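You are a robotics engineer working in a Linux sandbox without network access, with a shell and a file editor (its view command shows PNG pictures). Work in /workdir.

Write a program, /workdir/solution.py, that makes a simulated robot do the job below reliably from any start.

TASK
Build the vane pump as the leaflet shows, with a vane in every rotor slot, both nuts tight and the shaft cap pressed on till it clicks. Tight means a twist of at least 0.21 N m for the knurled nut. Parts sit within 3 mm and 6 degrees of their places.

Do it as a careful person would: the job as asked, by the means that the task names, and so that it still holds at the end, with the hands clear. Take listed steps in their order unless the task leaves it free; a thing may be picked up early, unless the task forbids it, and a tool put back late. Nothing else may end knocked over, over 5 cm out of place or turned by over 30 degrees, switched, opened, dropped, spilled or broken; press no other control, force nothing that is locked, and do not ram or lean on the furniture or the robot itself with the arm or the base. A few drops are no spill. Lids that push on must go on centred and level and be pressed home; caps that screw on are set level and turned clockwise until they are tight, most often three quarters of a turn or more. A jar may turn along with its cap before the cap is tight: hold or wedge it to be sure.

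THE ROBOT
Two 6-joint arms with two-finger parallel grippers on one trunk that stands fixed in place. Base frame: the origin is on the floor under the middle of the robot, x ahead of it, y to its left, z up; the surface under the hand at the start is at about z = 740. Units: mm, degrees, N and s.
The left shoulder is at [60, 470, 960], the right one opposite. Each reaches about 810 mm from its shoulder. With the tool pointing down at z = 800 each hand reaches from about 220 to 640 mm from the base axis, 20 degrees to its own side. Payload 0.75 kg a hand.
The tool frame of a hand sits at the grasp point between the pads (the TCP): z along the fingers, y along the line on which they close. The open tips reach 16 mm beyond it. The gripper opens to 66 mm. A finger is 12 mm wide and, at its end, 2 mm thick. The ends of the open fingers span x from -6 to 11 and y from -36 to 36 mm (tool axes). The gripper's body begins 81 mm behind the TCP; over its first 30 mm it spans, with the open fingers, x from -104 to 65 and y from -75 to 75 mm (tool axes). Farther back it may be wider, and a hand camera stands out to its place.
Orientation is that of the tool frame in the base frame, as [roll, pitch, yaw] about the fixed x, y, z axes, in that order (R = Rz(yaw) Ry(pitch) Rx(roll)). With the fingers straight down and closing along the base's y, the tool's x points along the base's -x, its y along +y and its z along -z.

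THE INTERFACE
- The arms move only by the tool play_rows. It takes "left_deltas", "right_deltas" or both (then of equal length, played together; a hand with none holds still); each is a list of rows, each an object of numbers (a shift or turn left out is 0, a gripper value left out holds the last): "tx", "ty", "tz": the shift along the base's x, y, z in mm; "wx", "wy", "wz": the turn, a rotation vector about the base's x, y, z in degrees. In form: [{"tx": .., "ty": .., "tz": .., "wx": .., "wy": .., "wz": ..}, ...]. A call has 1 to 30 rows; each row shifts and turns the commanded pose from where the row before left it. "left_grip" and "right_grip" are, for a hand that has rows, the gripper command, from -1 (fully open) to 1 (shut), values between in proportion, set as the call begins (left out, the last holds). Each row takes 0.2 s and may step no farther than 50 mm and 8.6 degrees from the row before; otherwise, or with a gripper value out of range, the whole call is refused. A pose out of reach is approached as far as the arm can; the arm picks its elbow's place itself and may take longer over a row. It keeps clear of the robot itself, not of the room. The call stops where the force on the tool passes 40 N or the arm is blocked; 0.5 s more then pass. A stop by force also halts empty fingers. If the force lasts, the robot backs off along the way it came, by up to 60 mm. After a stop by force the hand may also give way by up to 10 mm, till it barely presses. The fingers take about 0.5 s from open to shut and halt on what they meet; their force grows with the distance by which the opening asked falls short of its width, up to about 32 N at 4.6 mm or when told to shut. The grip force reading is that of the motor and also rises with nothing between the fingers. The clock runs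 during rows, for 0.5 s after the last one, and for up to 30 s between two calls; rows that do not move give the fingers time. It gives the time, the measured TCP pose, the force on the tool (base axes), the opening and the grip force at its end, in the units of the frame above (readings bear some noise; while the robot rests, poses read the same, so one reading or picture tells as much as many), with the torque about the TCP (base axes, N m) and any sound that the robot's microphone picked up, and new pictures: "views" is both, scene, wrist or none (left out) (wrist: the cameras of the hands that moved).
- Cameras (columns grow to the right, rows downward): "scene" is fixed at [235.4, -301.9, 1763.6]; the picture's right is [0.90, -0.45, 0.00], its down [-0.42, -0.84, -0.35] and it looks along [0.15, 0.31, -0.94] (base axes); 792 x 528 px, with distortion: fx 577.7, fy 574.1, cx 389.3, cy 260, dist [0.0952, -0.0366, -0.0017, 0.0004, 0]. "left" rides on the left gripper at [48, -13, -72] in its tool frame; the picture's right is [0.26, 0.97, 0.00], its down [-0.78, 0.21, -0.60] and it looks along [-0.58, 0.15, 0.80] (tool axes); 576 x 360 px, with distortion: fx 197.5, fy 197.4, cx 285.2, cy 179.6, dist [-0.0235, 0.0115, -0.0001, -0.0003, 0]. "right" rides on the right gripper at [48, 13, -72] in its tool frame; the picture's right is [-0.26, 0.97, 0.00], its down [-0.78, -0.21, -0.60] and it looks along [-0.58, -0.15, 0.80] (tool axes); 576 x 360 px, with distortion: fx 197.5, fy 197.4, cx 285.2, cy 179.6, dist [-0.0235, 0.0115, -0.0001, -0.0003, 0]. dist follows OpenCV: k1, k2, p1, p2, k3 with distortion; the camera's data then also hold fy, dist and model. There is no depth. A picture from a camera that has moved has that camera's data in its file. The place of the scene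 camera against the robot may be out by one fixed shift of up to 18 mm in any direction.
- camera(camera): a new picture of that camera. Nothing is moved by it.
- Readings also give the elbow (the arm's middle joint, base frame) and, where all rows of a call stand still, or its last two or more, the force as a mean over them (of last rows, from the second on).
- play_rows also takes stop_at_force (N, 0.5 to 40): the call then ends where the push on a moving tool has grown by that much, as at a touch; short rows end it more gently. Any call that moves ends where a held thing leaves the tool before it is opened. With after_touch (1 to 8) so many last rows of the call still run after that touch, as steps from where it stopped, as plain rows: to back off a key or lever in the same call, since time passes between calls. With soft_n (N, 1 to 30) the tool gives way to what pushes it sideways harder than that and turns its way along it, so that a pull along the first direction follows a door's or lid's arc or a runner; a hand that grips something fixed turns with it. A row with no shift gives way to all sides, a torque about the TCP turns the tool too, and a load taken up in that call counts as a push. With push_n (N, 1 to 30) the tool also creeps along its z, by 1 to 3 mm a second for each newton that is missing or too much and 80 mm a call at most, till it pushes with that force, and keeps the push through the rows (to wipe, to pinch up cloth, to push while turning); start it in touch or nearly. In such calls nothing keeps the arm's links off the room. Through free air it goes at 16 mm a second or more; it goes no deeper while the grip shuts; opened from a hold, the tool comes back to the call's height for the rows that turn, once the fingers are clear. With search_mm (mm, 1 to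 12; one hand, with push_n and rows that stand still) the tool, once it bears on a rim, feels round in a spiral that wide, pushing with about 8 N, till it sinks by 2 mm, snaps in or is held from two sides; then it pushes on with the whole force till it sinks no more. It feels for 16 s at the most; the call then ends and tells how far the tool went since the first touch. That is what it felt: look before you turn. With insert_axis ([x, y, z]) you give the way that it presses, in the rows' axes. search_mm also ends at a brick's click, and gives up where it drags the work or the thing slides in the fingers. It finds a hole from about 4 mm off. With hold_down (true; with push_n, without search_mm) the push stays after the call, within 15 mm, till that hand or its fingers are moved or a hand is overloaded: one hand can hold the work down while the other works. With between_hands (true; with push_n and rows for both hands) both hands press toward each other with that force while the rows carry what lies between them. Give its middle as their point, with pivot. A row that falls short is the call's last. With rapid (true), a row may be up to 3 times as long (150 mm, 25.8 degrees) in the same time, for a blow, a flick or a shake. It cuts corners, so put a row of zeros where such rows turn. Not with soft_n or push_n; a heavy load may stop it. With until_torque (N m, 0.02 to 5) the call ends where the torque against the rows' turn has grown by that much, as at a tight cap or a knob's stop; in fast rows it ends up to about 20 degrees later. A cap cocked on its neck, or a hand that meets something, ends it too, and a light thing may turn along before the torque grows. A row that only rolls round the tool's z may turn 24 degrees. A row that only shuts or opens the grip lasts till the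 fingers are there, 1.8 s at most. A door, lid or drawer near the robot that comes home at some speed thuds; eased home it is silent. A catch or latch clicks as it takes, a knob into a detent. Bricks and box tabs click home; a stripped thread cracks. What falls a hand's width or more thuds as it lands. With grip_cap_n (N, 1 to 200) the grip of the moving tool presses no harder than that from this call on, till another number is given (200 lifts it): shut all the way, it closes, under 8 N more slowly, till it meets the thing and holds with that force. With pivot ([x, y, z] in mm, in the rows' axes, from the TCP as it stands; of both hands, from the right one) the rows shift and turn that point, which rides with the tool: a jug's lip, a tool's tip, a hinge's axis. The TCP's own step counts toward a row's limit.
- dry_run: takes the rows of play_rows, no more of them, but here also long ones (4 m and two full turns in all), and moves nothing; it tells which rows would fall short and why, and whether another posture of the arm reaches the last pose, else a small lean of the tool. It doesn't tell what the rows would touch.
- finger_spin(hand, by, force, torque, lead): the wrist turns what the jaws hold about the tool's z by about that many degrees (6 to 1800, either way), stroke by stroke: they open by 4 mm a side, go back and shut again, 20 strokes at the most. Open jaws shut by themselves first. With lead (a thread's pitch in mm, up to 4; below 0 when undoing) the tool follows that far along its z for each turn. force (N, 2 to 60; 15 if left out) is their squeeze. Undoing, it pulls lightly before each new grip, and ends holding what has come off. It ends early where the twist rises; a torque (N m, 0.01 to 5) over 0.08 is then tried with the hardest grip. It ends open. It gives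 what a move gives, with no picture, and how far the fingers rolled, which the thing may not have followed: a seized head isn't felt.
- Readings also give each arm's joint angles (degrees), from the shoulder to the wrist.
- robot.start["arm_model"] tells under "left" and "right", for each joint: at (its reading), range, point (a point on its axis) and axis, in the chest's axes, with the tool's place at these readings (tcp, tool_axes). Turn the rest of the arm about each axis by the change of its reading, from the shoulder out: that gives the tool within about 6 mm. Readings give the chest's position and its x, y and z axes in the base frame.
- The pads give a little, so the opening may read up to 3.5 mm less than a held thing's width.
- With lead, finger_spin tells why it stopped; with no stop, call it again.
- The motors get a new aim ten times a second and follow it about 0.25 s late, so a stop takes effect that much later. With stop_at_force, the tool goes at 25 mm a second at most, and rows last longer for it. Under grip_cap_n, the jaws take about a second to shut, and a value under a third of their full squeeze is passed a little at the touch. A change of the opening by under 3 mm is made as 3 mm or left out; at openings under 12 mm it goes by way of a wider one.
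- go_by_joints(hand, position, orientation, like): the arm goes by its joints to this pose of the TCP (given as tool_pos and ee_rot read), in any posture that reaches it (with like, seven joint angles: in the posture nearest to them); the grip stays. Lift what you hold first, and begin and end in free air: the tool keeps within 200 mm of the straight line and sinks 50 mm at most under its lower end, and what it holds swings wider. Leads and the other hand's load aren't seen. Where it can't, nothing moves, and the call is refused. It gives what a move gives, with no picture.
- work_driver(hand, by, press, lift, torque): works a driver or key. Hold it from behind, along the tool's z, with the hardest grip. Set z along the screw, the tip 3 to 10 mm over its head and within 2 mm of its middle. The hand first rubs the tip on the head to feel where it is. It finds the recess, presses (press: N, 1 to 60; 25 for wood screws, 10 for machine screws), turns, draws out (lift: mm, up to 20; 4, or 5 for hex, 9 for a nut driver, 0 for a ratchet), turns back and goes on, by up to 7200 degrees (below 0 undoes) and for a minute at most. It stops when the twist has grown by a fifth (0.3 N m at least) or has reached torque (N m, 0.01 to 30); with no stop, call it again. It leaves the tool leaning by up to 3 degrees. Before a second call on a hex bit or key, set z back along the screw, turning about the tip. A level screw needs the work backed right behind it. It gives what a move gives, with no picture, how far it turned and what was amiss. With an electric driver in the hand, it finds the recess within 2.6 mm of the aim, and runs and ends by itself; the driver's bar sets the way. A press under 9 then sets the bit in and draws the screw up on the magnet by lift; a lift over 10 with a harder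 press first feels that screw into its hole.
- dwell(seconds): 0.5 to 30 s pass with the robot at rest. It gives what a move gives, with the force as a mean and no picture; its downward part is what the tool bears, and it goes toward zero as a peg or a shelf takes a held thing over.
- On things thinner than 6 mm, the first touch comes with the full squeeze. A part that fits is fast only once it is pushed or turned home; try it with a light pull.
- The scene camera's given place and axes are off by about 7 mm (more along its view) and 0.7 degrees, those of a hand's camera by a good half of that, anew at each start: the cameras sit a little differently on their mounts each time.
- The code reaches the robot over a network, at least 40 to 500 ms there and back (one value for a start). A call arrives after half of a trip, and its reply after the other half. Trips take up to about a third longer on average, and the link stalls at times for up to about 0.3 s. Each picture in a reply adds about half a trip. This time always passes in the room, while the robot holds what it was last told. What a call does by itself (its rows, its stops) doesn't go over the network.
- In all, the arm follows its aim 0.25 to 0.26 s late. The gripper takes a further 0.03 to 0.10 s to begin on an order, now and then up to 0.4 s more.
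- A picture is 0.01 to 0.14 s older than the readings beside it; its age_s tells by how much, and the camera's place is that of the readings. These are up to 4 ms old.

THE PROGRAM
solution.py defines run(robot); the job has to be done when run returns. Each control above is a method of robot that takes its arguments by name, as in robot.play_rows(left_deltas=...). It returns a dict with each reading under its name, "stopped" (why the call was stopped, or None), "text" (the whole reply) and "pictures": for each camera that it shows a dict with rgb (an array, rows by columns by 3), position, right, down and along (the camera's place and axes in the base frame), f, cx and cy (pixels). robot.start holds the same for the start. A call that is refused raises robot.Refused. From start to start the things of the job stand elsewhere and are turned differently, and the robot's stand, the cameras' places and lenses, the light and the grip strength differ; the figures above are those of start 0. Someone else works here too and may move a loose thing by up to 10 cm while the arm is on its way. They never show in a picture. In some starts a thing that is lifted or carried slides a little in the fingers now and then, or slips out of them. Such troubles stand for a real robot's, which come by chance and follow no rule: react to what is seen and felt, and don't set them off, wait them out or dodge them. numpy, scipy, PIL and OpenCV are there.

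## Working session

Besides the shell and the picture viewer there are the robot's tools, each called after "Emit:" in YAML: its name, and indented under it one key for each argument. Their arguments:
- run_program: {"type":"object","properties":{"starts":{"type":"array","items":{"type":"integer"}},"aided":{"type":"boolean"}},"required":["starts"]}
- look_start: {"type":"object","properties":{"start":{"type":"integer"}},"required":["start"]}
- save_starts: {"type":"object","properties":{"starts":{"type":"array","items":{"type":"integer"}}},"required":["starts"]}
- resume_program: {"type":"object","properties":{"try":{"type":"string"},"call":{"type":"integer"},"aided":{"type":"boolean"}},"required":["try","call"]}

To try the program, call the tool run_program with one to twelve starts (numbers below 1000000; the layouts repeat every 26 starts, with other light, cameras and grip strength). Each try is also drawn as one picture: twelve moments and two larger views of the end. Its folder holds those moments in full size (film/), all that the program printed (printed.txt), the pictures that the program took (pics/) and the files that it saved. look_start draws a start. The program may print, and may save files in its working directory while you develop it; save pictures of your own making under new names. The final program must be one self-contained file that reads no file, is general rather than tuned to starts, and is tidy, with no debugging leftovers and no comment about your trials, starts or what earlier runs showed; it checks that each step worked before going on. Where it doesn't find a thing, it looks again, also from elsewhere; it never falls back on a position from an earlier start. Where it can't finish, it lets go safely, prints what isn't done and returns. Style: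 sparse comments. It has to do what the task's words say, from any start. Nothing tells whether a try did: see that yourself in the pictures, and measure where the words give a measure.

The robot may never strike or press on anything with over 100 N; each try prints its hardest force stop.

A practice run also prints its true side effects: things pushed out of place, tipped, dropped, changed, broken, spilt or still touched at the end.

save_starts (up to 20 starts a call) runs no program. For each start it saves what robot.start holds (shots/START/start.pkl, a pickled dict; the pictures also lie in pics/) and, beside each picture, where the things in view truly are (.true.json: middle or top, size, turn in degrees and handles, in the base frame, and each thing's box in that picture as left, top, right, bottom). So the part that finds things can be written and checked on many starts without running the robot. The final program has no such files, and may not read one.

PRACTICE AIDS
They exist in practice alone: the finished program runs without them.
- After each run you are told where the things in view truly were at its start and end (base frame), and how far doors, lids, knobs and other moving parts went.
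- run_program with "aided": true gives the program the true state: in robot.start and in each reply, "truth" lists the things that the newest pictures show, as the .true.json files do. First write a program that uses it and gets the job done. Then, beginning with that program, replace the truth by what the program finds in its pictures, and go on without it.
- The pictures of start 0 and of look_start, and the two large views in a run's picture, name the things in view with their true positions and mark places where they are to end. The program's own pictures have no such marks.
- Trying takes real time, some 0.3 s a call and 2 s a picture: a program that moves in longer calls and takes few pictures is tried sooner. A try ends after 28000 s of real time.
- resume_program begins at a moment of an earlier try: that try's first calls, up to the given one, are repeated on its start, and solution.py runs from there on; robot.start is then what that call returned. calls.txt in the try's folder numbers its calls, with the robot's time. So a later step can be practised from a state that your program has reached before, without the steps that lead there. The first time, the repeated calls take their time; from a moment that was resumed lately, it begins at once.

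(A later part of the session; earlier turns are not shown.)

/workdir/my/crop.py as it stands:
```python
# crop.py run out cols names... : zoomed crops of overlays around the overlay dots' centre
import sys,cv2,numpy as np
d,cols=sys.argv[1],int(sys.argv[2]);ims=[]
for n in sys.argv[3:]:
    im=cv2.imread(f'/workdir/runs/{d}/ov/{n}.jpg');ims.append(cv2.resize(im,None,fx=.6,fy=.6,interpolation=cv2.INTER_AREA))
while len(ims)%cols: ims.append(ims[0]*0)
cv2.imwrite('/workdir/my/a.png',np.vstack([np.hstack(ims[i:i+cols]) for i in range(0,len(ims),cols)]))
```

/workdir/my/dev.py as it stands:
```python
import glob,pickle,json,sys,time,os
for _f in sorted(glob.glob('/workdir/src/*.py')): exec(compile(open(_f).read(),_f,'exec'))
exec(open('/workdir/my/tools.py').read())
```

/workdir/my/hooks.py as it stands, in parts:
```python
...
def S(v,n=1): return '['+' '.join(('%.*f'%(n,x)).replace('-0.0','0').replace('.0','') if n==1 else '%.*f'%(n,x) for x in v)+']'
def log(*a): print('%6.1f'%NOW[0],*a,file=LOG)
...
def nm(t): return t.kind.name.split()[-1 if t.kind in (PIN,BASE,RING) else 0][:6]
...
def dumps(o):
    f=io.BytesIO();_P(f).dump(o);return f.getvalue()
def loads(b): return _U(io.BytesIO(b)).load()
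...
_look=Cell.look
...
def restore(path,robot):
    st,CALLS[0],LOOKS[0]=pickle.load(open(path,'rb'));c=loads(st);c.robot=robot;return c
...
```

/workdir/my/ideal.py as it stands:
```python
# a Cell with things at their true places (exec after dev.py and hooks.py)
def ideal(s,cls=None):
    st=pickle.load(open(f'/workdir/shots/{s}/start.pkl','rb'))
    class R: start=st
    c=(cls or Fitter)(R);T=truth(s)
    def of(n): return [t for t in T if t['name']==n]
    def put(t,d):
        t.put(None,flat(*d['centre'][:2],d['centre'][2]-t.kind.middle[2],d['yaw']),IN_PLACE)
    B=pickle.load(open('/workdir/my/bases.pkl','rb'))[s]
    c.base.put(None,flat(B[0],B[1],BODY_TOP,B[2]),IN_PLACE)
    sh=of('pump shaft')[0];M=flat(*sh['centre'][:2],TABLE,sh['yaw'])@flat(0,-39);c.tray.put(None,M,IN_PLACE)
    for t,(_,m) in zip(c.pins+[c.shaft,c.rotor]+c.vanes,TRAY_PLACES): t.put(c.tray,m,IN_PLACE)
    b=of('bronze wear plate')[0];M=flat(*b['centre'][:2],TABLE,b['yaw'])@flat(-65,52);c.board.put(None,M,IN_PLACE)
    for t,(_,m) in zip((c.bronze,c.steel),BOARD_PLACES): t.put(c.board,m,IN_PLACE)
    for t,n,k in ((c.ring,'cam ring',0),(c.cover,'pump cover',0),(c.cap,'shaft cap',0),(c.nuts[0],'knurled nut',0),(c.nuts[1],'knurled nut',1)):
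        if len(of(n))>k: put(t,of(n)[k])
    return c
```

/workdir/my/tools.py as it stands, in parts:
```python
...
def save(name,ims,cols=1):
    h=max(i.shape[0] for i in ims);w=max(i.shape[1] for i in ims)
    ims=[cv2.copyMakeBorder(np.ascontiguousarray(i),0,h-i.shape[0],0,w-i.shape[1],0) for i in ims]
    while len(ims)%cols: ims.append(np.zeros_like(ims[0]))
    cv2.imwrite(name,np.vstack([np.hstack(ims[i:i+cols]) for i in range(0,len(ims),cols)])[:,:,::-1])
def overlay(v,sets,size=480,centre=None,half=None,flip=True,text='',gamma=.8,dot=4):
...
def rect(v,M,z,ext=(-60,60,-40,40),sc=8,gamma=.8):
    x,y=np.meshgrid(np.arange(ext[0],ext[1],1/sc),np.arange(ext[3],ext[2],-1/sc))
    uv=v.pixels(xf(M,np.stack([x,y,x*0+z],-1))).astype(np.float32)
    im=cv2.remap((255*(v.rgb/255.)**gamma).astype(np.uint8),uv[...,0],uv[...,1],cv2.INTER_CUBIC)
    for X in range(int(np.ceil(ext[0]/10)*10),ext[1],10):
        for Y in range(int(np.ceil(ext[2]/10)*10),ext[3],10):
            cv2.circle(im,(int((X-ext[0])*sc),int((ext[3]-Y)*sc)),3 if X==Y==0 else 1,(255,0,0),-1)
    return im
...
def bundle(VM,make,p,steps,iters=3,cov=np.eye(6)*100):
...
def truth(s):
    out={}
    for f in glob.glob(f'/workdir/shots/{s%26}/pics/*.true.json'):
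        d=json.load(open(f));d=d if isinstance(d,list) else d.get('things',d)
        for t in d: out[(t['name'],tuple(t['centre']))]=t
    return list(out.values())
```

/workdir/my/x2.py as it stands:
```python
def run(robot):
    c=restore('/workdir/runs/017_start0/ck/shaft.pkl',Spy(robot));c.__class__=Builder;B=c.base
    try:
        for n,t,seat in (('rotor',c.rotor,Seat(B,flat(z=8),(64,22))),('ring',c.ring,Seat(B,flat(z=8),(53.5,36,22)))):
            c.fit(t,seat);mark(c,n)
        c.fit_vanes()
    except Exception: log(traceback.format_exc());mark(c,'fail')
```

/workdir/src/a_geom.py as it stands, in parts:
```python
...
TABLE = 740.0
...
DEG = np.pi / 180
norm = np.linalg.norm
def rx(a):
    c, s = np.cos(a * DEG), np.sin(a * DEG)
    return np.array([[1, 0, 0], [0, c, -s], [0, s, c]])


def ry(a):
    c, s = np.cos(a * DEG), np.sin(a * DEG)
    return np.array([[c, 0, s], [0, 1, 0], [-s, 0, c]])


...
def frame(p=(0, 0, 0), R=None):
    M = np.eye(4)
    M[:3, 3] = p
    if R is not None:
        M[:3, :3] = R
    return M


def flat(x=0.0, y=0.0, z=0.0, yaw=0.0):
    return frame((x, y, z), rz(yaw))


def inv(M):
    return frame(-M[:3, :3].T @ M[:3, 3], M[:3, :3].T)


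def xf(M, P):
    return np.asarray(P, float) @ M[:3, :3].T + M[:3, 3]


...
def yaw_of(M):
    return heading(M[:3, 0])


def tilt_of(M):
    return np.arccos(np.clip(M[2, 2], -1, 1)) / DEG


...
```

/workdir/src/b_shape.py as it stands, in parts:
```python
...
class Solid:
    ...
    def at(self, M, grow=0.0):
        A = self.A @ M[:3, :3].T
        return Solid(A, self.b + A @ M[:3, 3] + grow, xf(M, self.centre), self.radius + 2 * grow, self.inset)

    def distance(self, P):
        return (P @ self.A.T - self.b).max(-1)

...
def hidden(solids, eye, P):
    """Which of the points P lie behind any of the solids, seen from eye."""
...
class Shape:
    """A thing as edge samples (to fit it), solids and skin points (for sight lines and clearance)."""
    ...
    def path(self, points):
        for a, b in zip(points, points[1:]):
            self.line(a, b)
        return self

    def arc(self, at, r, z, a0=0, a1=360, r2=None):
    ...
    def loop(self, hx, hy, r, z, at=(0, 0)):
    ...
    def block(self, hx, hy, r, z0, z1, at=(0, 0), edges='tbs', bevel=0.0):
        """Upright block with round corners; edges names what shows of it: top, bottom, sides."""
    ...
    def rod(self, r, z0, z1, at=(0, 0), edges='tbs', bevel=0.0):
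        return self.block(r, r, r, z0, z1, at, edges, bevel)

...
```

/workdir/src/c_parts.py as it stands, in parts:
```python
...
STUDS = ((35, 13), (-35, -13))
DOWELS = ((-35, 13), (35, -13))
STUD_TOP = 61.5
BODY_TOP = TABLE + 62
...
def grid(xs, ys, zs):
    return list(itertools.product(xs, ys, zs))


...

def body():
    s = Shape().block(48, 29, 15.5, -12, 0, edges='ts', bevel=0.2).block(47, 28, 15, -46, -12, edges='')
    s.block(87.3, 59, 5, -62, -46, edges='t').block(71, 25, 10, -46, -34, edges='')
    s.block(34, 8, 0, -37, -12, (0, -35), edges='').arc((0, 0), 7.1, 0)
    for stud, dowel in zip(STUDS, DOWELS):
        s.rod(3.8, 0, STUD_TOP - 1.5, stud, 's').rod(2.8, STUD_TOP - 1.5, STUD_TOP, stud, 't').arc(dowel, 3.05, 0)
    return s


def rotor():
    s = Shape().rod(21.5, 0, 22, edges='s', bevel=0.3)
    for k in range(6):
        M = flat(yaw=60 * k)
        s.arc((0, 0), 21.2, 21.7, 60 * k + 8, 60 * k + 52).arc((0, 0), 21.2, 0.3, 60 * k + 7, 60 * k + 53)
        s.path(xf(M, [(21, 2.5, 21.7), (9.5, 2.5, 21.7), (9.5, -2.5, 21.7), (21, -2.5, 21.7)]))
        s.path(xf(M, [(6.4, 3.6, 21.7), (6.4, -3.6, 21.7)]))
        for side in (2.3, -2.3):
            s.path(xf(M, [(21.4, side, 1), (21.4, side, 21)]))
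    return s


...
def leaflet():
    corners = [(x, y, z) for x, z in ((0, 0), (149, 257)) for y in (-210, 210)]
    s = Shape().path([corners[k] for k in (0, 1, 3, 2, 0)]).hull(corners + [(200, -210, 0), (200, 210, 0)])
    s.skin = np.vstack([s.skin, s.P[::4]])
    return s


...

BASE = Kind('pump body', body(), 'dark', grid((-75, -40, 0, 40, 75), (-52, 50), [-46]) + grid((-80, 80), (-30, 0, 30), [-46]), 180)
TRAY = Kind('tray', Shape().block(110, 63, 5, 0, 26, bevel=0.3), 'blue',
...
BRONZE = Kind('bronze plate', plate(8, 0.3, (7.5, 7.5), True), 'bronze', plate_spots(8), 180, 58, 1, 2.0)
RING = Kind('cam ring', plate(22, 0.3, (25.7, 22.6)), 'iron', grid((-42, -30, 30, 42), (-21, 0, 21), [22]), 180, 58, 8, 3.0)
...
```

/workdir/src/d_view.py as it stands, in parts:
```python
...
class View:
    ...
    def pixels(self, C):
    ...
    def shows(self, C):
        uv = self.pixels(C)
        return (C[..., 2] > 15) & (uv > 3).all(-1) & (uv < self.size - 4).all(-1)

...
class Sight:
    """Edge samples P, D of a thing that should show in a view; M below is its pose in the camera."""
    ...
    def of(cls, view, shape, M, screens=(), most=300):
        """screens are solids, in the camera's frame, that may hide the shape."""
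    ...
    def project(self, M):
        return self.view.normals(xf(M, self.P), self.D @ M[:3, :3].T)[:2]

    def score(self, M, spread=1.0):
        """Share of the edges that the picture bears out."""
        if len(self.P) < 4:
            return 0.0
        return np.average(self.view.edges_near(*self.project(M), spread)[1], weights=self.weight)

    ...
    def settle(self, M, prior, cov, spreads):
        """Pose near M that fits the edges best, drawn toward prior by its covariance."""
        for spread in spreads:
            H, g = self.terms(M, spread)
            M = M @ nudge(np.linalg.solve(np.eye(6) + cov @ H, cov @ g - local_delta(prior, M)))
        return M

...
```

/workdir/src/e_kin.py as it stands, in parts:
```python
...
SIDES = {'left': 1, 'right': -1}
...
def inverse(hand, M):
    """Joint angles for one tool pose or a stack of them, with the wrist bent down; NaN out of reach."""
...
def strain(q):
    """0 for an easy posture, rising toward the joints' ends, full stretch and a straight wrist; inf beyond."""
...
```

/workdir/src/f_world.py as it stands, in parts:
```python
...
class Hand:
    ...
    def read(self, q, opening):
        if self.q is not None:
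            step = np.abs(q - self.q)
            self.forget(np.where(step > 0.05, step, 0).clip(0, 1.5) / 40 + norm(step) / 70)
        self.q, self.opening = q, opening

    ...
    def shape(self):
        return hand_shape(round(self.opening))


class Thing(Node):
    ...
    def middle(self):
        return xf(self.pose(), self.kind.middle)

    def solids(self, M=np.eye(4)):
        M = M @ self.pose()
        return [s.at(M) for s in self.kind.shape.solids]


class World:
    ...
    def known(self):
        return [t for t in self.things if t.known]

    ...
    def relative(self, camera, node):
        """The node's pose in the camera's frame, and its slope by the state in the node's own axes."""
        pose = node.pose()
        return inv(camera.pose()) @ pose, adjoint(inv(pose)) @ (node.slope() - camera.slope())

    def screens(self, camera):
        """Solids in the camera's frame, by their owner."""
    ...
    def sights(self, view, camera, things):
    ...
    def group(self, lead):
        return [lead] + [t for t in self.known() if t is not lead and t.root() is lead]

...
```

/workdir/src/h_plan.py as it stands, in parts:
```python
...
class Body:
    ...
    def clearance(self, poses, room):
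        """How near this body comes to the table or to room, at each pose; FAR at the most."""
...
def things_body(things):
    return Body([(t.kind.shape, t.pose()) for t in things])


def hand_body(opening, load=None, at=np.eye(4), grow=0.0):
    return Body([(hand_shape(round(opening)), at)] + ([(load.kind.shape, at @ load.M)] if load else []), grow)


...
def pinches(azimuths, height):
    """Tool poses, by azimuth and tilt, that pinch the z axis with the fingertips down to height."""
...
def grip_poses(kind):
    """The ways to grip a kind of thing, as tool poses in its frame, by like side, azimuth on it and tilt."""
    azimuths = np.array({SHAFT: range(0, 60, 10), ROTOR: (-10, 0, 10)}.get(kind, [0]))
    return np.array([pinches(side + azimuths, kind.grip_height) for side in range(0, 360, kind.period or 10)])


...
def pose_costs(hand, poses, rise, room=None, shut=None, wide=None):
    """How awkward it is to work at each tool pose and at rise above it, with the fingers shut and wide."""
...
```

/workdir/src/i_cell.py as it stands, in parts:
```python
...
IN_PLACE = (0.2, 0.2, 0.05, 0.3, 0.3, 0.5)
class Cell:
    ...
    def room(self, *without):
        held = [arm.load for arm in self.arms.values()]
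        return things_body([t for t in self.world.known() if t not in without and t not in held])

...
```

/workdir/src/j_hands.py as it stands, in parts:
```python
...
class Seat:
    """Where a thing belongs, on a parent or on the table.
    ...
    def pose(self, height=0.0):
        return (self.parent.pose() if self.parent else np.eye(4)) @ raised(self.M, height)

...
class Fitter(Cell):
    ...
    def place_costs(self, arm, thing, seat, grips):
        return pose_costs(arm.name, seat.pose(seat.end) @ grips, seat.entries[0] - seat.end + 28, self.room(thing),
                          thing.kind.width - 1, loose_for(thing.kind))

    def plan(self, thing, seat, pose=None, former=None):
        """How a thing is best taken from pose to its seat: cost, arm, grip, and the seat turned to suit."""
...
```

```bash
cd /workdir; for s in 0 1; do echo "## $s"; sed -n '/checkpoint survey/,/checkpoint bronze/p' runs/019_start$s/log.txt | grep -E "off|grip . 0" | awk '{$1=$1};1' | cut -c1-70 | tr '\n' ';' | sed 's/ off / /g;s/goal //g'; echo; done;  sed -n '/checkpoint shaft/,$p' runs/019_start9/log.txt | head -8 | cut -c1-140; rm -f my/a.png; python my/crop.py 019_start9 2 039r 040r
```

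```text
## 0
57.5 grip l 0 -> 57.8 [0.3 -0.1 0.2];92.5 [1.9 1.5 61 0.1 -0.5 0.1] 58.9;96.0 [1.7 1.6 61.1 0.1 -0.4 0.3] 56.5;99.5 [1.8 1.2 61 0.3 -0.3 -0.1] 56.6;103.0 [2 1.5 61.1 -0.2 -0.6 0.5] 56.5;112.1 [0.8 1.1 61.2 -0.2 -0.3 0.1] 62.6;115.7 [1.1 1.8 61 0 -0.6 0.3] 56.7;119.2 [1.3 1.4 61.1 -0.1 -0.6 0.4] 56.5;122.7 [1.9 1.7 61.2 0.1 -0.6 0.7] 56.6;130.8 [0.9 0.7 61.3 -0.2 -0.4 0] 59.1;134.4 [1.1 1.1 61.1 0 -0.6 0.3] 56.8;137.9 [0.9 2 61.1 0 -0.6 0.3] 56.6;141.4 [1.6 0.4 61 -0.3 -0.9 0.8] 56.6;147.7 [-0.6 -2.6 53.1 -0.7 0.2 -0.1] 59.4;151.2 [-0.1 -1.6 42.8 -0.6 0 0.2] 46.0;154.7 [-0.1 -1.1 33.9 -0.5 -0.2 0.2] 38.3;158.3 [-0.6 -0.1 19.5 -0.4 -0.1 0.3] 21.9;161.6 [-1.2 -0.4 6.6 -0.3 0 -0.1] 7.5;164.7 [-0.9 0.1 2 -0.1 0.1 -0.3] -1.5;167.9 [0.3 -0.2 3.4 -0.1 -0.2 0.1] -1.5;171.2 [0.5 -0.1 3.3 -0.1 -0.2 0.1] -1.5;174.6 [0.4 0 3.3 -0.1 -0.2 0.1] -1.5;180.4 [0.6 0.2 3.4 -0.1 -0.3 0.1] -1.5;183.5 [0.6 0.2 3.3 -0.2 -0.3 0.1] -1.5;186.8 [0.5 0.2 3.2 0 -0.3 0] -1.5;190.1 [0.5 0.2 3.1 0 -0.3 -0.1] -1.5;199.1 [0 0 3.2 0 -0.3 -0.3] -1.5;202.4 [0.6 0.2 3.2 -0.1 -0.3 0] -1.5;205.5 [0.6 0.2 3.1 0 -0.2 -0.3] -1.5;208.9 [0.6 0.2 3.2 -0.2 -0.3 -0.2] -1.5;
## 1
48.2 grip l 0 -> 57.6 [-0.1 0 -0.3];76.7 [-0.2 -1.8 59.2 -0.2 1.1 0.5] 60.0;79.9 [-0.4 -0.7 56.5 0.3 -0.1 -0.6] 54.7;83.0 [0 -0.6 48.4 0.2 0 -0.3] 46.0;86.2 [-0.2 -0.9 44.9 0.2 -0.2 -0.4] 43.9;89.3 [-0.3 -0.9 41.7 0 -0.1 -0.5] 40.4;92.5 [-0.3 -0.9 38 -0.2 -0.1 -0.5] 37.2;95.5 [-0.3 -1 26.8 0.2 -0.5 -0.7] 26.0;98.5 [-0.4 -0.7 15.8 0.2 0 -0.3] 14.8;101.7 [-0.5 -0.4 5 -0.1 0.2 -0.1] 3.8;104.7 [-0.5 -0.1 2.3 -0.4 -0.2 0.2] -1.5;107.7 [-0.4 0.3 1.9 -0.8 -0.3 0.1] -1.5;110.7 [-0.3 0.5 2 -0.6 -0.6 -0.1] -1.5;113.6 [-0.5 0.2 2.2 -0.1 -0.7 0.5] -1.5;120.8 [-0.6 -0.1 2.5 0.1 -0.6 0.1] -1.5;123.8 [-0.5 -0.1 2.6 0.1 -0.5 0.2] -1.5;126.8 [-0.4 0.2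 2.6 0.2 -0.6 0.3] -1.5;129.7 [-0.4 0.3 2.6 0.1 -0.6 0.9] -1.5;134.7 [-0.6 0.2 2.7 0.1 -0.7 -0.1] -1.5;137.7 [-0.6 0.1 2.7 0.2 -0.6 0.3] -1.5;140.6 [-0.5 0 2.6 0.3 -0.6 0.2] -1.5;143.4 [-0.5 0.2 2.7 0.1 -0.6 0.4] -1.5;150.5 [-0.6 0.3 2.7 0.1 -0.7 0] -1.5;153.5 [-0.7 0.4 2.8 0.5 -0.8 -0.1] -1.5;156.4 [-0.7 0.2 2.8 0.5 -0.9 0.2] -1.5;159.2 [-1.1 0.1 3 0.3 -0.3 0.2] -1.5;167.1 [-0.7 0 2.5 0 -0.8 0.1] -1.5;170.1 [-0.7 0 2.6 0.1 -0.6 0.4] -1.5;173.1 [-0.5 0.2 2.7 0.5 -0.8 0.1] -1.5;176.1 [-0.7 -0.1 2.5 0.7 -0.5 0.1] -1.5;185.9 [-1.2 0.3 2.7 0.3 -0.9 -0.7] -1.5;188.9 [-1.2 0.1 2.8 0.3 -0.5 -0.1] -1.5;191.7 [-0.7 0.2 2.4 0.5 -1.2 0.5] -1.5;194.6 [-0.7 0.1 2.8 0.4 -0.5 0.1] -1.5;
 178.7 === checkpoint shaft call 103 cpu 12
 183.2  mv r 13  [504 -303 851] miss [-0.1 -0.5 -1.2] 0.1 Fz 3
 184.0 look 40 r[0 0.6 0] tray:0.59/95 rotor:0.73/163
 185.6  grip r 61 -> 60.6 [-0.2 -0.1 -0.4]
 187.5  mv r 5  [524 -314 812] miss [0.4 0.7 -1] 0.3 Fz 2
 188.3 look 41 r[1.5 -0.1 0] tray:0.00/0 rotor:0.00/0
 189.3  mv r 1  [525 -314 811] miss [0.3 0.9 0.2] 0.1 Fz 0
 190.8  mv r 3  [525 -314 796] miss [0.6 0.7 0.2] 0.5 Fz 3
```

View /workdir/my/a.png

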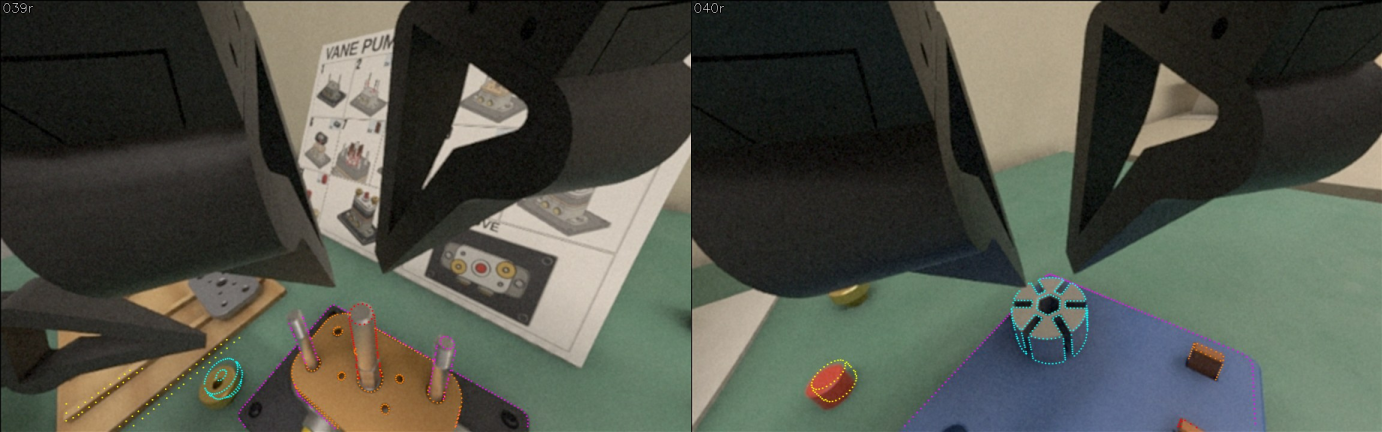

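```bash
cd /workdir; grep -E "^ *(18[3-9]|19[01])\.[0-9] look" runs/019_start0/log.txt | cut -c1-150; cat > /tmp/w/z.py <<'E'
exec(open('/workdir/my/dev.py').read())
exec(open('/workdir/my/hooks.py').read())
def reload(run,n):
    st,pics,T,focus=pickle.load(open(f'/workdir/runs/{run}/st/{n:03d}.pkl','rb'));c=loads(st);P={}
    for h,(p,q,o) in pics.items():
        P[c.arms[h]]={**p,'rgb':cv2.imdecode(p['rgb'],1)};c.arms[h].hand.read(q,o)
    c.snap=lambda *a:P
    return c,list(P),[c.world.things[i] for i in focus],T
def redo(run,n):
    c,arms,focus,T=reload(run,n);_look(c,arms,*focus);return c,arms
def zoom(c,a,things,size=640,**k):
    v=c.views[a];S_=c.world.sights(v,a.hand.camera,things)
    return overlay(v,[si.project(c.world.relative(a.hand.camera,t)[0])[0] for t,si in S_.items()],size=size,dot=4,gamma=.65,**k)
E
cat > /tmp/w/z1.py <<'E'
exec(open('/tmp/w/z.py').read())
c,arms=redo(sys.argv[1],int(sys.argv[2]));print(c.base.M[:3,3],c.bronze.pose()[:3,3],tilt_of(c.base.M))
save('/workdir/my/a.png',[zoom(c,a,[c.base,c.bronze],700) for a in arms],2)
E
cd /tmp/w; rm -f /workdir/my/a.png; python z1.py 019_start0 $(grep -E "^ *186\.[0-9] look" /workdir/runs/019_start0/log.txt | awk '{print $3}')
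```

```text
 183.5 look 44 l[0 0.1 0.1] r[0 0 0] body:0.60/341 bronze:0.71/334 held [7.1 0.3 18.1] t0.7 inB [0.6 0.2 3.3 0.1]
 186.8 look 45 l[0.1 0.1 0] r[0 0 0.1] body:0.64/340 bronze:0.72/329 held [7 0.3 18.1] t0.5 inB [0.5 0.2 3.2 0]
 190.1 look 46 l[-0.1 -0.1 0.1] r[0.1 0 0.2] body:0.65/340 bronze:0.73/338 held [7.1 0.3 18.1] t0.5 inB [0.5 0.2 3.1 -0.1]
[485.46  -0.25 801.94] [485.68  -0.76 805.1 ] 0.4248113494674337
```

View /workdir/my/a.png

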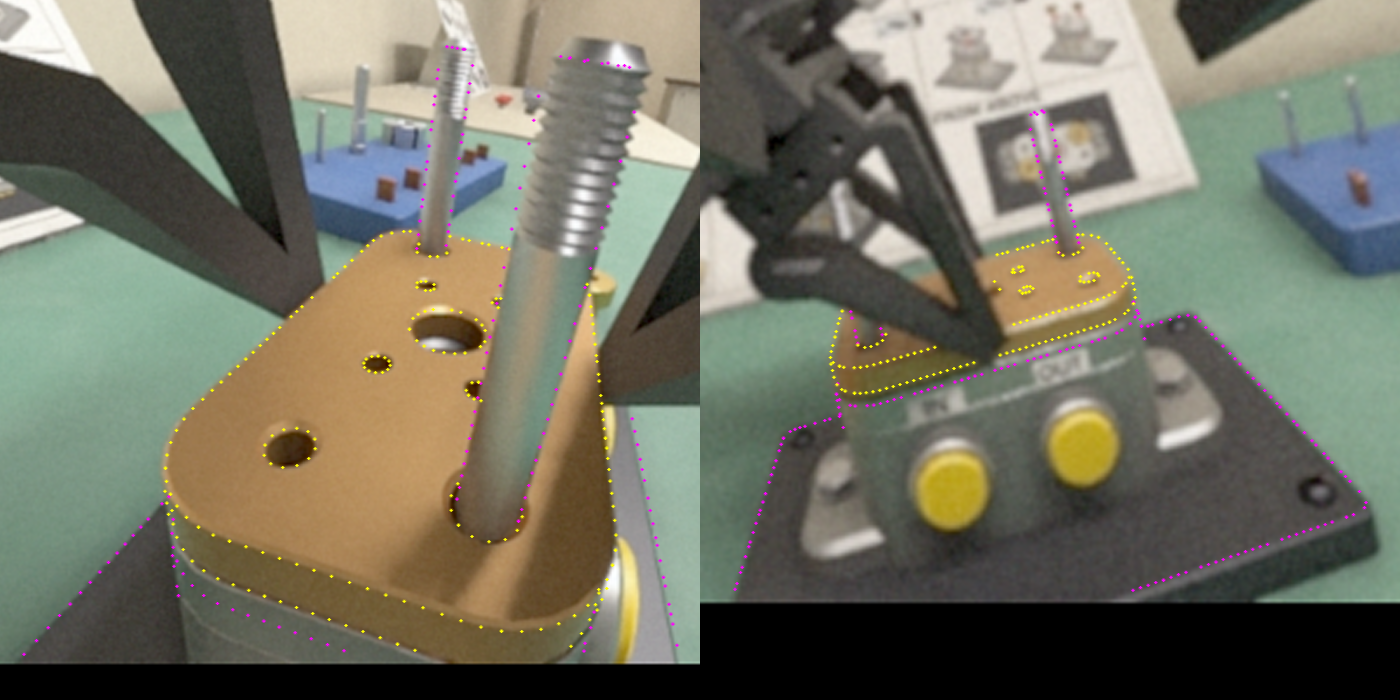

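```bash
cat > /tmp/w/z2.py <<'E'
exec(open('/tmp/w/z.py').read())
import re
VM=[]
def anchor():
    s=Shape()
    for stud in STUDS: s.rod(3.9,8,44,stud,'s')
    p=BRONZE.shape;s.P,s.D=p.P,p.D;s.solids+=p.solids;s.drums+=p.drums;return s
A=anchor()
for run,a,b in (('017_start0','bronze','shaft'),('017_start3','bronze','shaft'),('019_start1','bronze','rotor'),('019_start9','bronze','shaft'),('019_start13','bronze','end'),('019_start0','bronze','ring')):
    L=open(f'/workdir/runs/{run}/log.txt').read();i=L.index('checkpoint '+a);j=L.index('checkpoint '+b)
    ns=[int(n) for n in re.findall(r'look (\d+) ',L[:i])[-1:]]+[int(m.group(1)) for m in re.finditer(r'look (\d+) .*body',L[i:j])][:7:2]
    for n in ns:
        c,arms=redo(run,n)
        for ar in arms:
            v=c.views[ar];cam=ar.hand.camera;M=inv(cam.pose())@c.bronze.pose()
            if norm(M[:3,3])>230: continue
            scr=[s for o,so in c.world.screens(cam).items() if o not in (c.base,c.bronze) for s in so]
            si=Sight.of(v,A,M,scr,600)
            if si.size<120: continue
            M=si.settle(M,M,np.diag([3,3,3,1,1,1])**2.,(2,1.5,1.2,1,1,1))
            if si.score(M)>.6: VM.append((v,M,scr+[s.at(M) for s in BRONZE.shape.solids]))
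print(len(VM));open('vm.pkl','wb').write(dumps(VM))
def side(v,M,y,ext=(-95,95,-66,70),sc=3.6):
    return rect(v,M@frame((0,y,0),rx(90)),0,ext,sc,.6)
order=sorted(VM,key=lambda t:inv(t[1])[1,3]/norm(inv(t[1])[:3,3]))
for v,M,_ in order[:6]: print(inv(M)[:3,3])
save('/workdir/my/a.png',[side(v,M,y,(-60,60,-55,15),5.5) for v,M,_ in order[:4:2] for y in (-29,-42)],2)
E
cd /tmp/w; rm -f /workdir/my/a.png; python z2.py
```

```text
29
[ -87.01 -165.15   41.59]
[ -87.45 -165.81   42.13]
[ -86.67 -164.16   41.54]
[ 47.63 -73.66 144.76]
[ 48.86 -73.16 144.19]
[ 38.57 -65.74 133.14]
```

View /workdir/my/a.png

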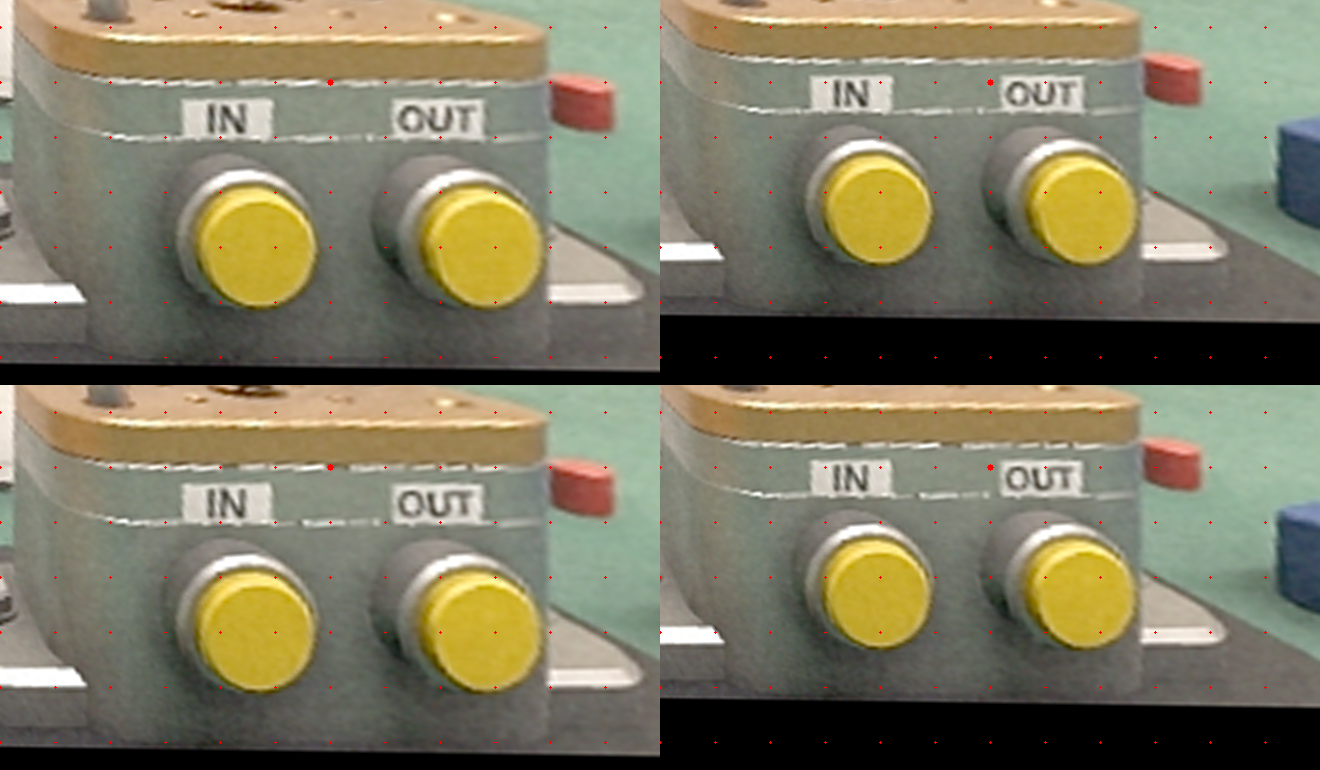

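```bash
cat > /tmp/w/z3.py <<'E'
exec(open('/tmp/w/z.py').read())
VM=loads(open('vm.pkl','rb').read())
def body_solids(s):
    t=Shape().block(48, 29, 15.5, -46, 0);s.solids+=t.solids;return s
def foot(hx,hy,z,x,y,r): return body_solids(Shape().loop(hx,hy,r,z,(x,y)))
def studs(top,r,ch,rt):
    s=Shape()
    for st in STUDS: s.rod(r,44,top-ch,st,'s').rod(rt,top-ch,top,st,'t')
    return s
def plugs(x,y,z,r):
    s=Shape();a=np.arange(0,361,15)*DEG
    for k in (1,-1): s.path(np.c_[k*x+r*np.cos(a),y+0*a,z+r*np.sin(a)])
    return body_solids(s)
def labels(x0,x1,z0,z1):
    s=Shape()
    for k in (1,-1): s.path([(k*x0,-29.1,z0),(k*x1,-29.1,z0),(k*x1,-29.1,z1),(k*x0,-29.1,z1),(k*x0,-29.1,z0)])
    return body_solids(s)
def shank(r):
    s=Shape()
    for st in STUDS: s.rod(r,9,42,st,'s')
    return s
for make,p,st in ((foot,dict(hx=87.3,hy=59,z=-46,x=0,y=0,r=5),dict(hx=.7,hy=.7,z=.8,x=.5,y=.5,r=1.5)),(studs,dict(top=61.5,r=3.8,ch=1.5,rt=2.8),dict(top=.4,r=.12,rt=.2)),(shank,dict(r=3.9),dict(r=.08)),
   (plugs,dict(x=19,y=-41,z=-23,r=10.3),dict(x=.4,y=.8,z=.6,r=.3)),(labels,dict(x0=11,x1=27.4,z0=-10.4,z1=-3.2),dict(x0=.3,x1=.3,z0=.3,z1=.3))):
    print(make.__name__);bundle(VM,make,p,st,3,None)
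print()
for z in (-48,-46,-44,-42):
    p=dict(hx=87.3,hy=59,z=z,x=0,y=0,r=5);bundle(VM,foot,p,dict(hx=.9,hy=.9),1,None)
E
cd /tmp/w; time python z3.py
```

```text
foot
0.535 {'hx': 86.6, 'hy': 56.9, 'z': -46.0, 'x': 0.0, 'y': -0.5, 'r': 3.5}
0.552 {'hx': 87.01, 'hy': 56.9, 'z': -46.0, 'x': 0.29, 'y': -0.5, 'r': 4.38}
0.558 {'hx': 87.01, 'hy': 57.19, 'z': -46.33, 'x': 0.08, 'y': -0.5, 'r': 4.38}
studs
0.464 {'top': 60.3, 'r': 3.92, 'ch': 1.5, 'rt': 2.8}
0.466 {'top': 60.3, 'r': 3.85, 'ch': 1.5, 'rt': 2.8}
0.467 {'top': 60.13, 'r': 3.85, 'ch': 1.5, 'rt': 2.8}
shank
0.624 {'r': 3.74}
0.625 {'r': 3.79}
0.625 {'r': 3.76}
plugs
0.559 {'x': 19.0, 'y': -39.4, 'z': -24.2, 'r': 9.7}
0.626 {'x': 19.0, 'y': -39.87, 'z': -24.2, 'r': 9.52}
0.626 {'x': 19.0, 'y': -39.87, 'z': -24.2, 'r': 9.52}
labels
0.63 {'x0': 10.7, 'x1': 27.1, 'z0': -10.4, 'z1': -2.9}
0.634 {'x0': 10.7, 'x1': 27.1, 'z0': -10.4, 'z1': -2.72}
0.635 {'x0': 10.82, 'x1': 27.1, 'z0': -10.4, 'z1': -2.72}

0.523 {'hx': 87.3, 'hy': 58.1, 'z': -48, 'x': 0, 'y': 0, 'r': 5}
0.484 {'hx': 87.3, 'hy': 56.3, 'z': -46, 'x': 0, 'y': 0, 'r': 5}
0.413 {'hx': 85.5, 'hy': 56.3, 'z': -44, 'x': 0, 'y': 0, 'r': 5}
0.321 {'hx': 84.6, 'hy': 56.3, 'z': -42, 'x': 0, 'y': 0, 'r': 5}
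real	0m9.460s
user	0m9.367s
sys	0m0.185s
```

```bash
cat > /tmp/w/z4.py <<'E'
exec(open('/tmp/w/z.py').read())
VM=[(v,M,scr[:-1]) for v,M,scr in loads(open('vm.pkl','rb').read())]
def full(hx,hy,z,bev,top,ch,rt,r,px,py,pz,pr,bz):
    s = Shape().block(48, 29, 15.5, -10.5, 0, edges='s', bevel=0.2).block(47, 28, 15, -46, -10.5, edges='')
    s.block(hx, hy, 4.5, -62, z, edges='t',bevel=bev).block(71, 25, 10, -46, -38, edges='')
    for st in STUDS: s.rod(r, 8, top-ch, st, 'ts').rod(rt, top-ch, top, st, 't')
    a=np.arange(0,361,15)*DEG
    for k in (1,-1):
        s.path(np.c_[k*px+pr*np.cos(a),py+0*a,pz+pr*np.sin(a)])
        s.path([(k*10.8,-29.1,-10.4),(k*27.1,-29.1,-10.4),(k*27.1,-29.1,bz),(k*10.8,-29.1,bz),(k*10.8,-29.1,-10.4)])
    p=BRONZE.shape;s.P,s.D=np.r_[s.P,p.P],np.r_[s.D,p.D];s.solids+=p.solids;s.drums+=p.drums
    return s
p=dict(hx=87,hy=57.2,z=-46.3,bev=0,top=62,ch=1.6,rt=2.6,r=3.8,px=19,py=-39.9,pz=-24.2,pr=9.6,bz=-2.8)
p=bundle(VM,full,p,dict(hx=.5,hy=.5,z=.6,top=.25,ch=.2,rt=.2,px=.2,py=.4,pz=.3,pr=.2),4,np.diag([1,1,1,.5,.5,.5])**2.)
sh=full(**p);ims=[]
def near(t,P): return norm(inv(t[1])[:3,3]-P)
for k,P in enumerate([(35,13,60),(-35,-13,60)]):
  for v,M,scr in [t for t in sorted(VM,key=lambda t:near(t,P)) if t[0].shows(xf(t[1],np.array([P]))).all() and not hidden(t[2],np.zeros(3),xf(t[1],np.array([P]))).any()][:4:2]:
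    uv=Sight.of(v,sh,M,scr,2000).project(M)[0];ims.append(overlay(v,[uv],330,v.pixels(xf(M,P)),26,dot=4,gamma=.7))
for v,M,scr in VM[2:29:4]:
    uv=Sight.of(v,sh,M,scr,300).project(M)[0];ims.append(overlay(v,[uv],330,dot=3,gamma=.55))
save('/workdir/my/a.png',ims[:8],4)
E
cd /tmp/w; rm -f /workdir/my/a.png; time python z4.py
```

```text
0.616 {'hx': 87.0, 'hy': 56.7, 'z': -46.3, 'bev': 0, 'top': 61.25, 'ch': 2.2, 'rt': 3.2, 'r': 3.8, 'px': 19.2, 'py': -39.9, 'pz': -24.2, 'pr': 9.6, 'bz': -2.8}
0.621 {'hx': 87.0, 'hy': 56.99, 'z': -46.65, 'bev': 0, 'top': 61.1, 'ch': 2.08, 'rt': 2.96, 'r': 3.8, 'px': 19.08, 'py': -39.66, 'pz': -24.2, 'pr': 9.6, 'bz': -2.8}
0.628 {'hx': 87.21, 'hy': 57.2, 'z': -46.9, 'bev': 0, 'top': 61.0, 'ch': 1.91, 'rt': 2.71, 'r': 3.8, 'px': 19.16, 'py': -39.66, 'pz': -24.2, 'pr': 9.6, 'bz': -2.8}
0.63 {'hx': 87.37, 'hy': 57.2, 'z': -46.9, 'bev': 0, 'top': 60.92, 'ch': 1.85, 'rt': 2.71, 'r': 3.8, 'px': 19.16, 'py': -39.66, 'pz': -24.01, 'pr': 9.47, 'bz': -2.8}
real	0m26.994s
user	0m25.348s
sys	0m1.737s
```

View /workdir/my/a.png

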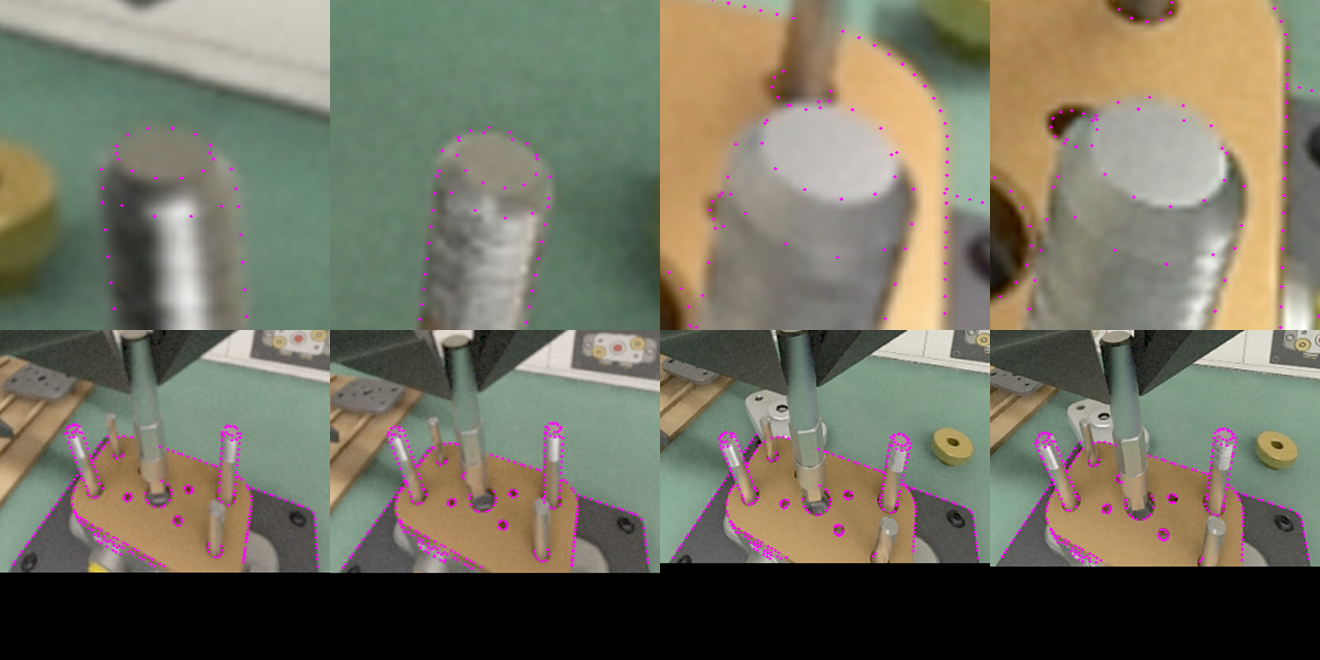

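```bash
cd /workdir; python - <<'E'
s=open('src/c_parts.py').read()
a=s.index("def body():");b=s.index("def rotor():")
s=s[:a]+'''def body():
    s = Shape().block(48, 29, 15.5, -10.5, 0, edges='ts', bevel=0.2).block(47, 28, 15, -47, -10.5, edges='')
    s.block(87.3, 57.2, 4.5, -62, -47, edges='t').block(71, 25, 10, -47, -38, edges='').arc((0, 0), 7.1, 0)
    for stud, dowel, side in zip(STUDS, DOWELS, (1, -1)):
        s.rod(3.8, 0, STUD_TOP - 1.5, stud, 's').rod(2.75, STUD_TOP - 1.5, STUD_TOP, stud, 't').arc(dowel, 3.05, 0)
        s.block(11, 5, 0, -35, -13, (19 * side, -34), edges='')
        s.path([(19.1 * side + 9.5 * np.cos(a), -39.7, 9.5 * np.sin(a) - 24.1) for a in np.arange(0, 361, 15) * DEG])
        s.path([(x * side, -29.1, z) for x, z in ((10.8, -2.8), (27.1, -2.8), (27.1, -10.4), (10.8, -10.4), (10.8, -2.8))])
    return s


'''+s[b:]
s=s.replace("STUD_TOP = 61.5","STUD_TOP = 61.0")
s=s.replace("grid((-75, -40, 0, 40, 75), (-52, 50), [-46]) + grid((-80, 80), (-30, 0, 30), [-46])","grid((-75, -40, 0, 40, 75), (-51, 49), [-47]) + grid((-80, 80), (-30, 0, 30), [-47])")
open('src/c_parts.py','w').write(s)
s=open('my/ideal.py').read()
s=s.replace("    return c\n",'''    for t in (c.ring,c.cover):
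        lean(t,[o for o in (c.base,c.board,c.tray,c.bronze,c.steel)])
    st=pickle.load(open('/workdir/my/leaf.pkl','rb')).get(s) if os.path.exists('/workdir/my/leaf.pkl') else None
    if st is not None: c.leaflet.put(None,st,IN_PLACE)
    return c
def lean(t,others):
    P=np.array([p for p in grid(np.linspace(-48,48,49),np.linspace(-29,29,30),[0]) if t.kind.shape.solids[0].distance(np.array([p[0],p[1],5.]))<.1])
    W=xf(t.M,P);h=np.full(len(P),TABLE)
    for s_ in [s_ for o in others for s_ in o.solids()]:
        for z in np.arange(741,768.,1):
            h=np.where(s_.distance(np.c_[W[:,:2],0*h+z])<=.01,np.maximum(h,z),h)
    a,b=np.meshgrid(np.arange(-25,25.1,.5),np.arange(-25,25.1,.5));a,b=a.ravel(),b.ravel()
    z=(h[None]-np.sin(a*DEG)[:,None]*P[:,1]+np.sin(b*DEG)[:,None]*P[:,0]).max(1)+.002*(abs(a)+abs(b));i=z.argmin()
    t.M=flat(*t.M[:2,3],z[i],yaw_of(t.M))@frame(R=rx(a[i])@ry(b[i]))
''')
open('my/ideal.py','w').write(s)
E
cat > /tmp/w/z5.py <<'E'
exec(open('/tmp/w/z.py').read());exec(open('/workdir/my/ideal.py').read())
for s in (1,13):
    c=restore(f'/workdir/runs/019_start{s}/ck/end.pkl',None);t=c.ring;g=grip_poses(RING)
    print(s,S(t.middle()),tilt_of(t.M),yaw_of(t.M),'leaf',S(c.leaflet.M[:3,3]),yaw_of(c.leaflet.M));d=ideal(s);print('ideal',S(d.ring.middle()),tilt_of(d.ring.M),[x for x in truth(s) if x['name']=='cam ring'][0]['tilt'])
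    for h in SIDES:
        P=(t.pose()@g)[:,0];print(h,'strain',strain(inverse(h,P))[:,::2])
        if h=='left':
            for o in c.world.known():
                if o is t: continue
                cl=hand_body(66).clearance(P.reshape(-1,4,4),things_body([o])).reshape(2,-1)
                if cl[:,4:16].min()<5: print('  ',o.kind.name,cl[:,::2].round(0))
E
cd /tmp/w; python z5.py
```

```text
1 [589.6 503.5 765.7] 25.84254443837726 -72.73351823404325 leaf [682.3 149.1 739.9] -2.998935483103483
ideal [611.7 524.3 763.4] 23.18428804627965 17
left strain [[inf inf inf inf inf inf inf inf inf inf inf]
 [inf inf inf inf inf inf inf inf inf inf inf]]
right strain [[inf inf inf inf inf inf inf inf inf inf inf]
 [inf inf inf inf inf inf inf inf inf inf inf]]
13 [564.7 82.1 762.9] 10.693305974947698 -130.47296979096464 leaf [699.7 138.2 739.8] -7.537615688188243
ideal [568.2 87 760.2] 11.695557817478736 10
left strain [[inf inf inf inf inf inf inf inf inf inf inf]
 [inf inf inf inf inf inf inf inf inf inf inf]]
   pump body [[-18. -17. -15. -11.   7.   9.   9.   9.   8.   8.  -6.]
 [  4.   9.   9.   9.   9.   9.   6.  -8. -18. -18. -25.]]
   bronze plate [[-12.  -3.   2.  11.  14.  14.  14.  14.  15.  12.  -6.]
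 [  4.  14.  14.  14.  14.  13.   8.   1. -10. -19. -15.]]
right strain [[inf inf inf inf inf inf inf inf inf inf inf]
 [inf inf inf inf inf inf inf inf inf inf inf]]
```

```bash
cat > /tmp/w/pk.py <<'E'
exec(open('/tmp/w/z.py').read());exec(open('/workdir/my/ideal.py').read())
for s in range(26):
    c=ideal(s);o='%2d'%s;B=c.base
    for t,seat in ((c.ring,Seat(B,flat(z=8),(53,36,22))),(c.cover,Seat(B,flat(z=38),(34,23,6))),(c.bronze,Seat(B,flat(),(61,))),(c.steel,Seat(B,flat(z=30),(42,)))):
        g=grip_poses(t.kind);room=c.room(t)
        def best(G,w,wide): return min(pose_costs(h,t.pose()@G,45,room,w,wide).min() for h in SIDES)
        d=c.plan(t,seat)[0];o+=' | %s %.1f'%(nm(t)[:2],d)
        if d>1.2:
            o+=' (%s t%d: pick %.1f'%(S(t.M[:2,3],0),tilt_of(t.M),best(g,58,66))
            if t is c.ring:
                o+=' roll %.1f'%min(best(flat(z=12)@frame(R=rx(r))@flat(z=-12)@g,58,66) for r in (-10,10))
                o+=' end %.1f'%best(np.array([flat(yaw=sd)@flat(37)@pinches([90,-90],13)[:,:15] for sd in (0,180)]),22,34)
                o+=' off %.1f'%min(best(flat(x)@g,58,66) for x in (-15,15))
            if t is c.cover: o+=' boss %.1f'%best(pinches(range(0,360,15),13.5),28.6,46)
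            o+=' place %.1f)'%min(c.place_costs(a,t,seat,g).min() for a in c.arms.values())
    print(o,flush=True)
E
cd /tmp/w; python pk.py
```

```text
 0 | ri 0.4 | co 0.4 | br 0.4 | st 0.3
 1 | ri 0.4 | co 0.1 | br 0.2 | st 0.1
 2 | ri 0.3 | co 0.5 | br 0.6 | st 0.4
 3 | ri 0.5 | co inf ([563 72] t12: pick inf boss 0.0 place 0.1) | br 0.5 | st 0.3
 4 | ri 0.9 | co 2.0 ([658 386] t10: pick 0.0 boss 0.0 place 0.2) | br inf ([65 -52] t0: pick 0.0 place 0.2) | st inf ([65 52] t0: pick inf place 0.2)
 5 | ri 0.3 | co 0.3 | br 0.2 | st 0.1
 6 | ri 0.2 | co 0.1 | br 0.2 | st 0.1
 7 | ri 2.4 ([397 318] t14: pick 0.0 roll 0.0 end 0.0 off 0.0 place 0.2) | co 0.3 | br 2.2 ([65 -52] t0: pick 0.0 place 0.2) | st 1.4 ([65 52] t0: pick 0.1 place 0.2)
 8 | ri 0.1 | co 0.3 | br 0.2 | st 0.2
 9 | ri 0.4 | co 0.3 | br 0.4 | st 0.3
10 | ri 2.0 ([356 298] t10: pick 0.0 roll 0.0 end 0.0 off 0.0 place 0.0) | co 1.0 | br 2.1 ([65 -52] t0: pick 0.0 place 0.1) | st 1.1
11 | ri 0.1 | co 0.1 | br 0.2 | st 0.1
12 | ri 1.2 | co 1.0 | br 1.9 ([65 -52] t0: pick 0.0 place 0.1) | st inf ([65 52] t0: pick inf place 0.0)
13 | ri inf ([566 87] t11: pick inf roll inf end 0.1 off inf place 0.1) | co 0.8 | br 0.3 | st 0.2
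14 | ri 0.2 | co 0.9 | br 0.3 | st 0.3
15 | ri 3.2 ([395 53] t14: pick 0.0 roll 0.0 end 0.0 off 0.0 place 0.1) | co 0.8 | br 0.4 | st 0.3
16 | ri 0.7 | co 0.1 | br 0.3 | st 0.2
17 | ri 1.3 ([430 47] t9: pick 0.0 roll 0.0 end 0.0 off 0.0 place 0.3) | co 0.8 | br 0.8 | st 0.6
18 | ri 0.9 | co 0.6 | br 0.3 | st 0.6
19 | ri 0.4 | co 0.4 | br 0.7 | st 0.5
20 | ri 1.6 ([313 227] t11: pick 0.0 roll 0.0 end 0.0 off 0.0 place 0.0) | co inf ([504 295] t9: pick 0.0 boss 0.0 place 0.0) | br 0.5 | st 1.3 ([65 52] t0: pick 0.0 place 0.0)
21 | ri inf ([483 55] t16: pick inf roll 1.3 end 0.0 off 0.0 place 0.3) | co 0.6 | br 0.8 | st 0.6
22 | ri 0.1 | co 0.1 | br 0.2 | st 0.1
23 | ri 0.4 | co 0.4 | br 0.4 | st 0.4
24 | ri 1.0 | co 0.3 | br 0.5 | st 0.4
25 | ri 1.2 | co 0.6 | br 0.7 | st 0.6
```

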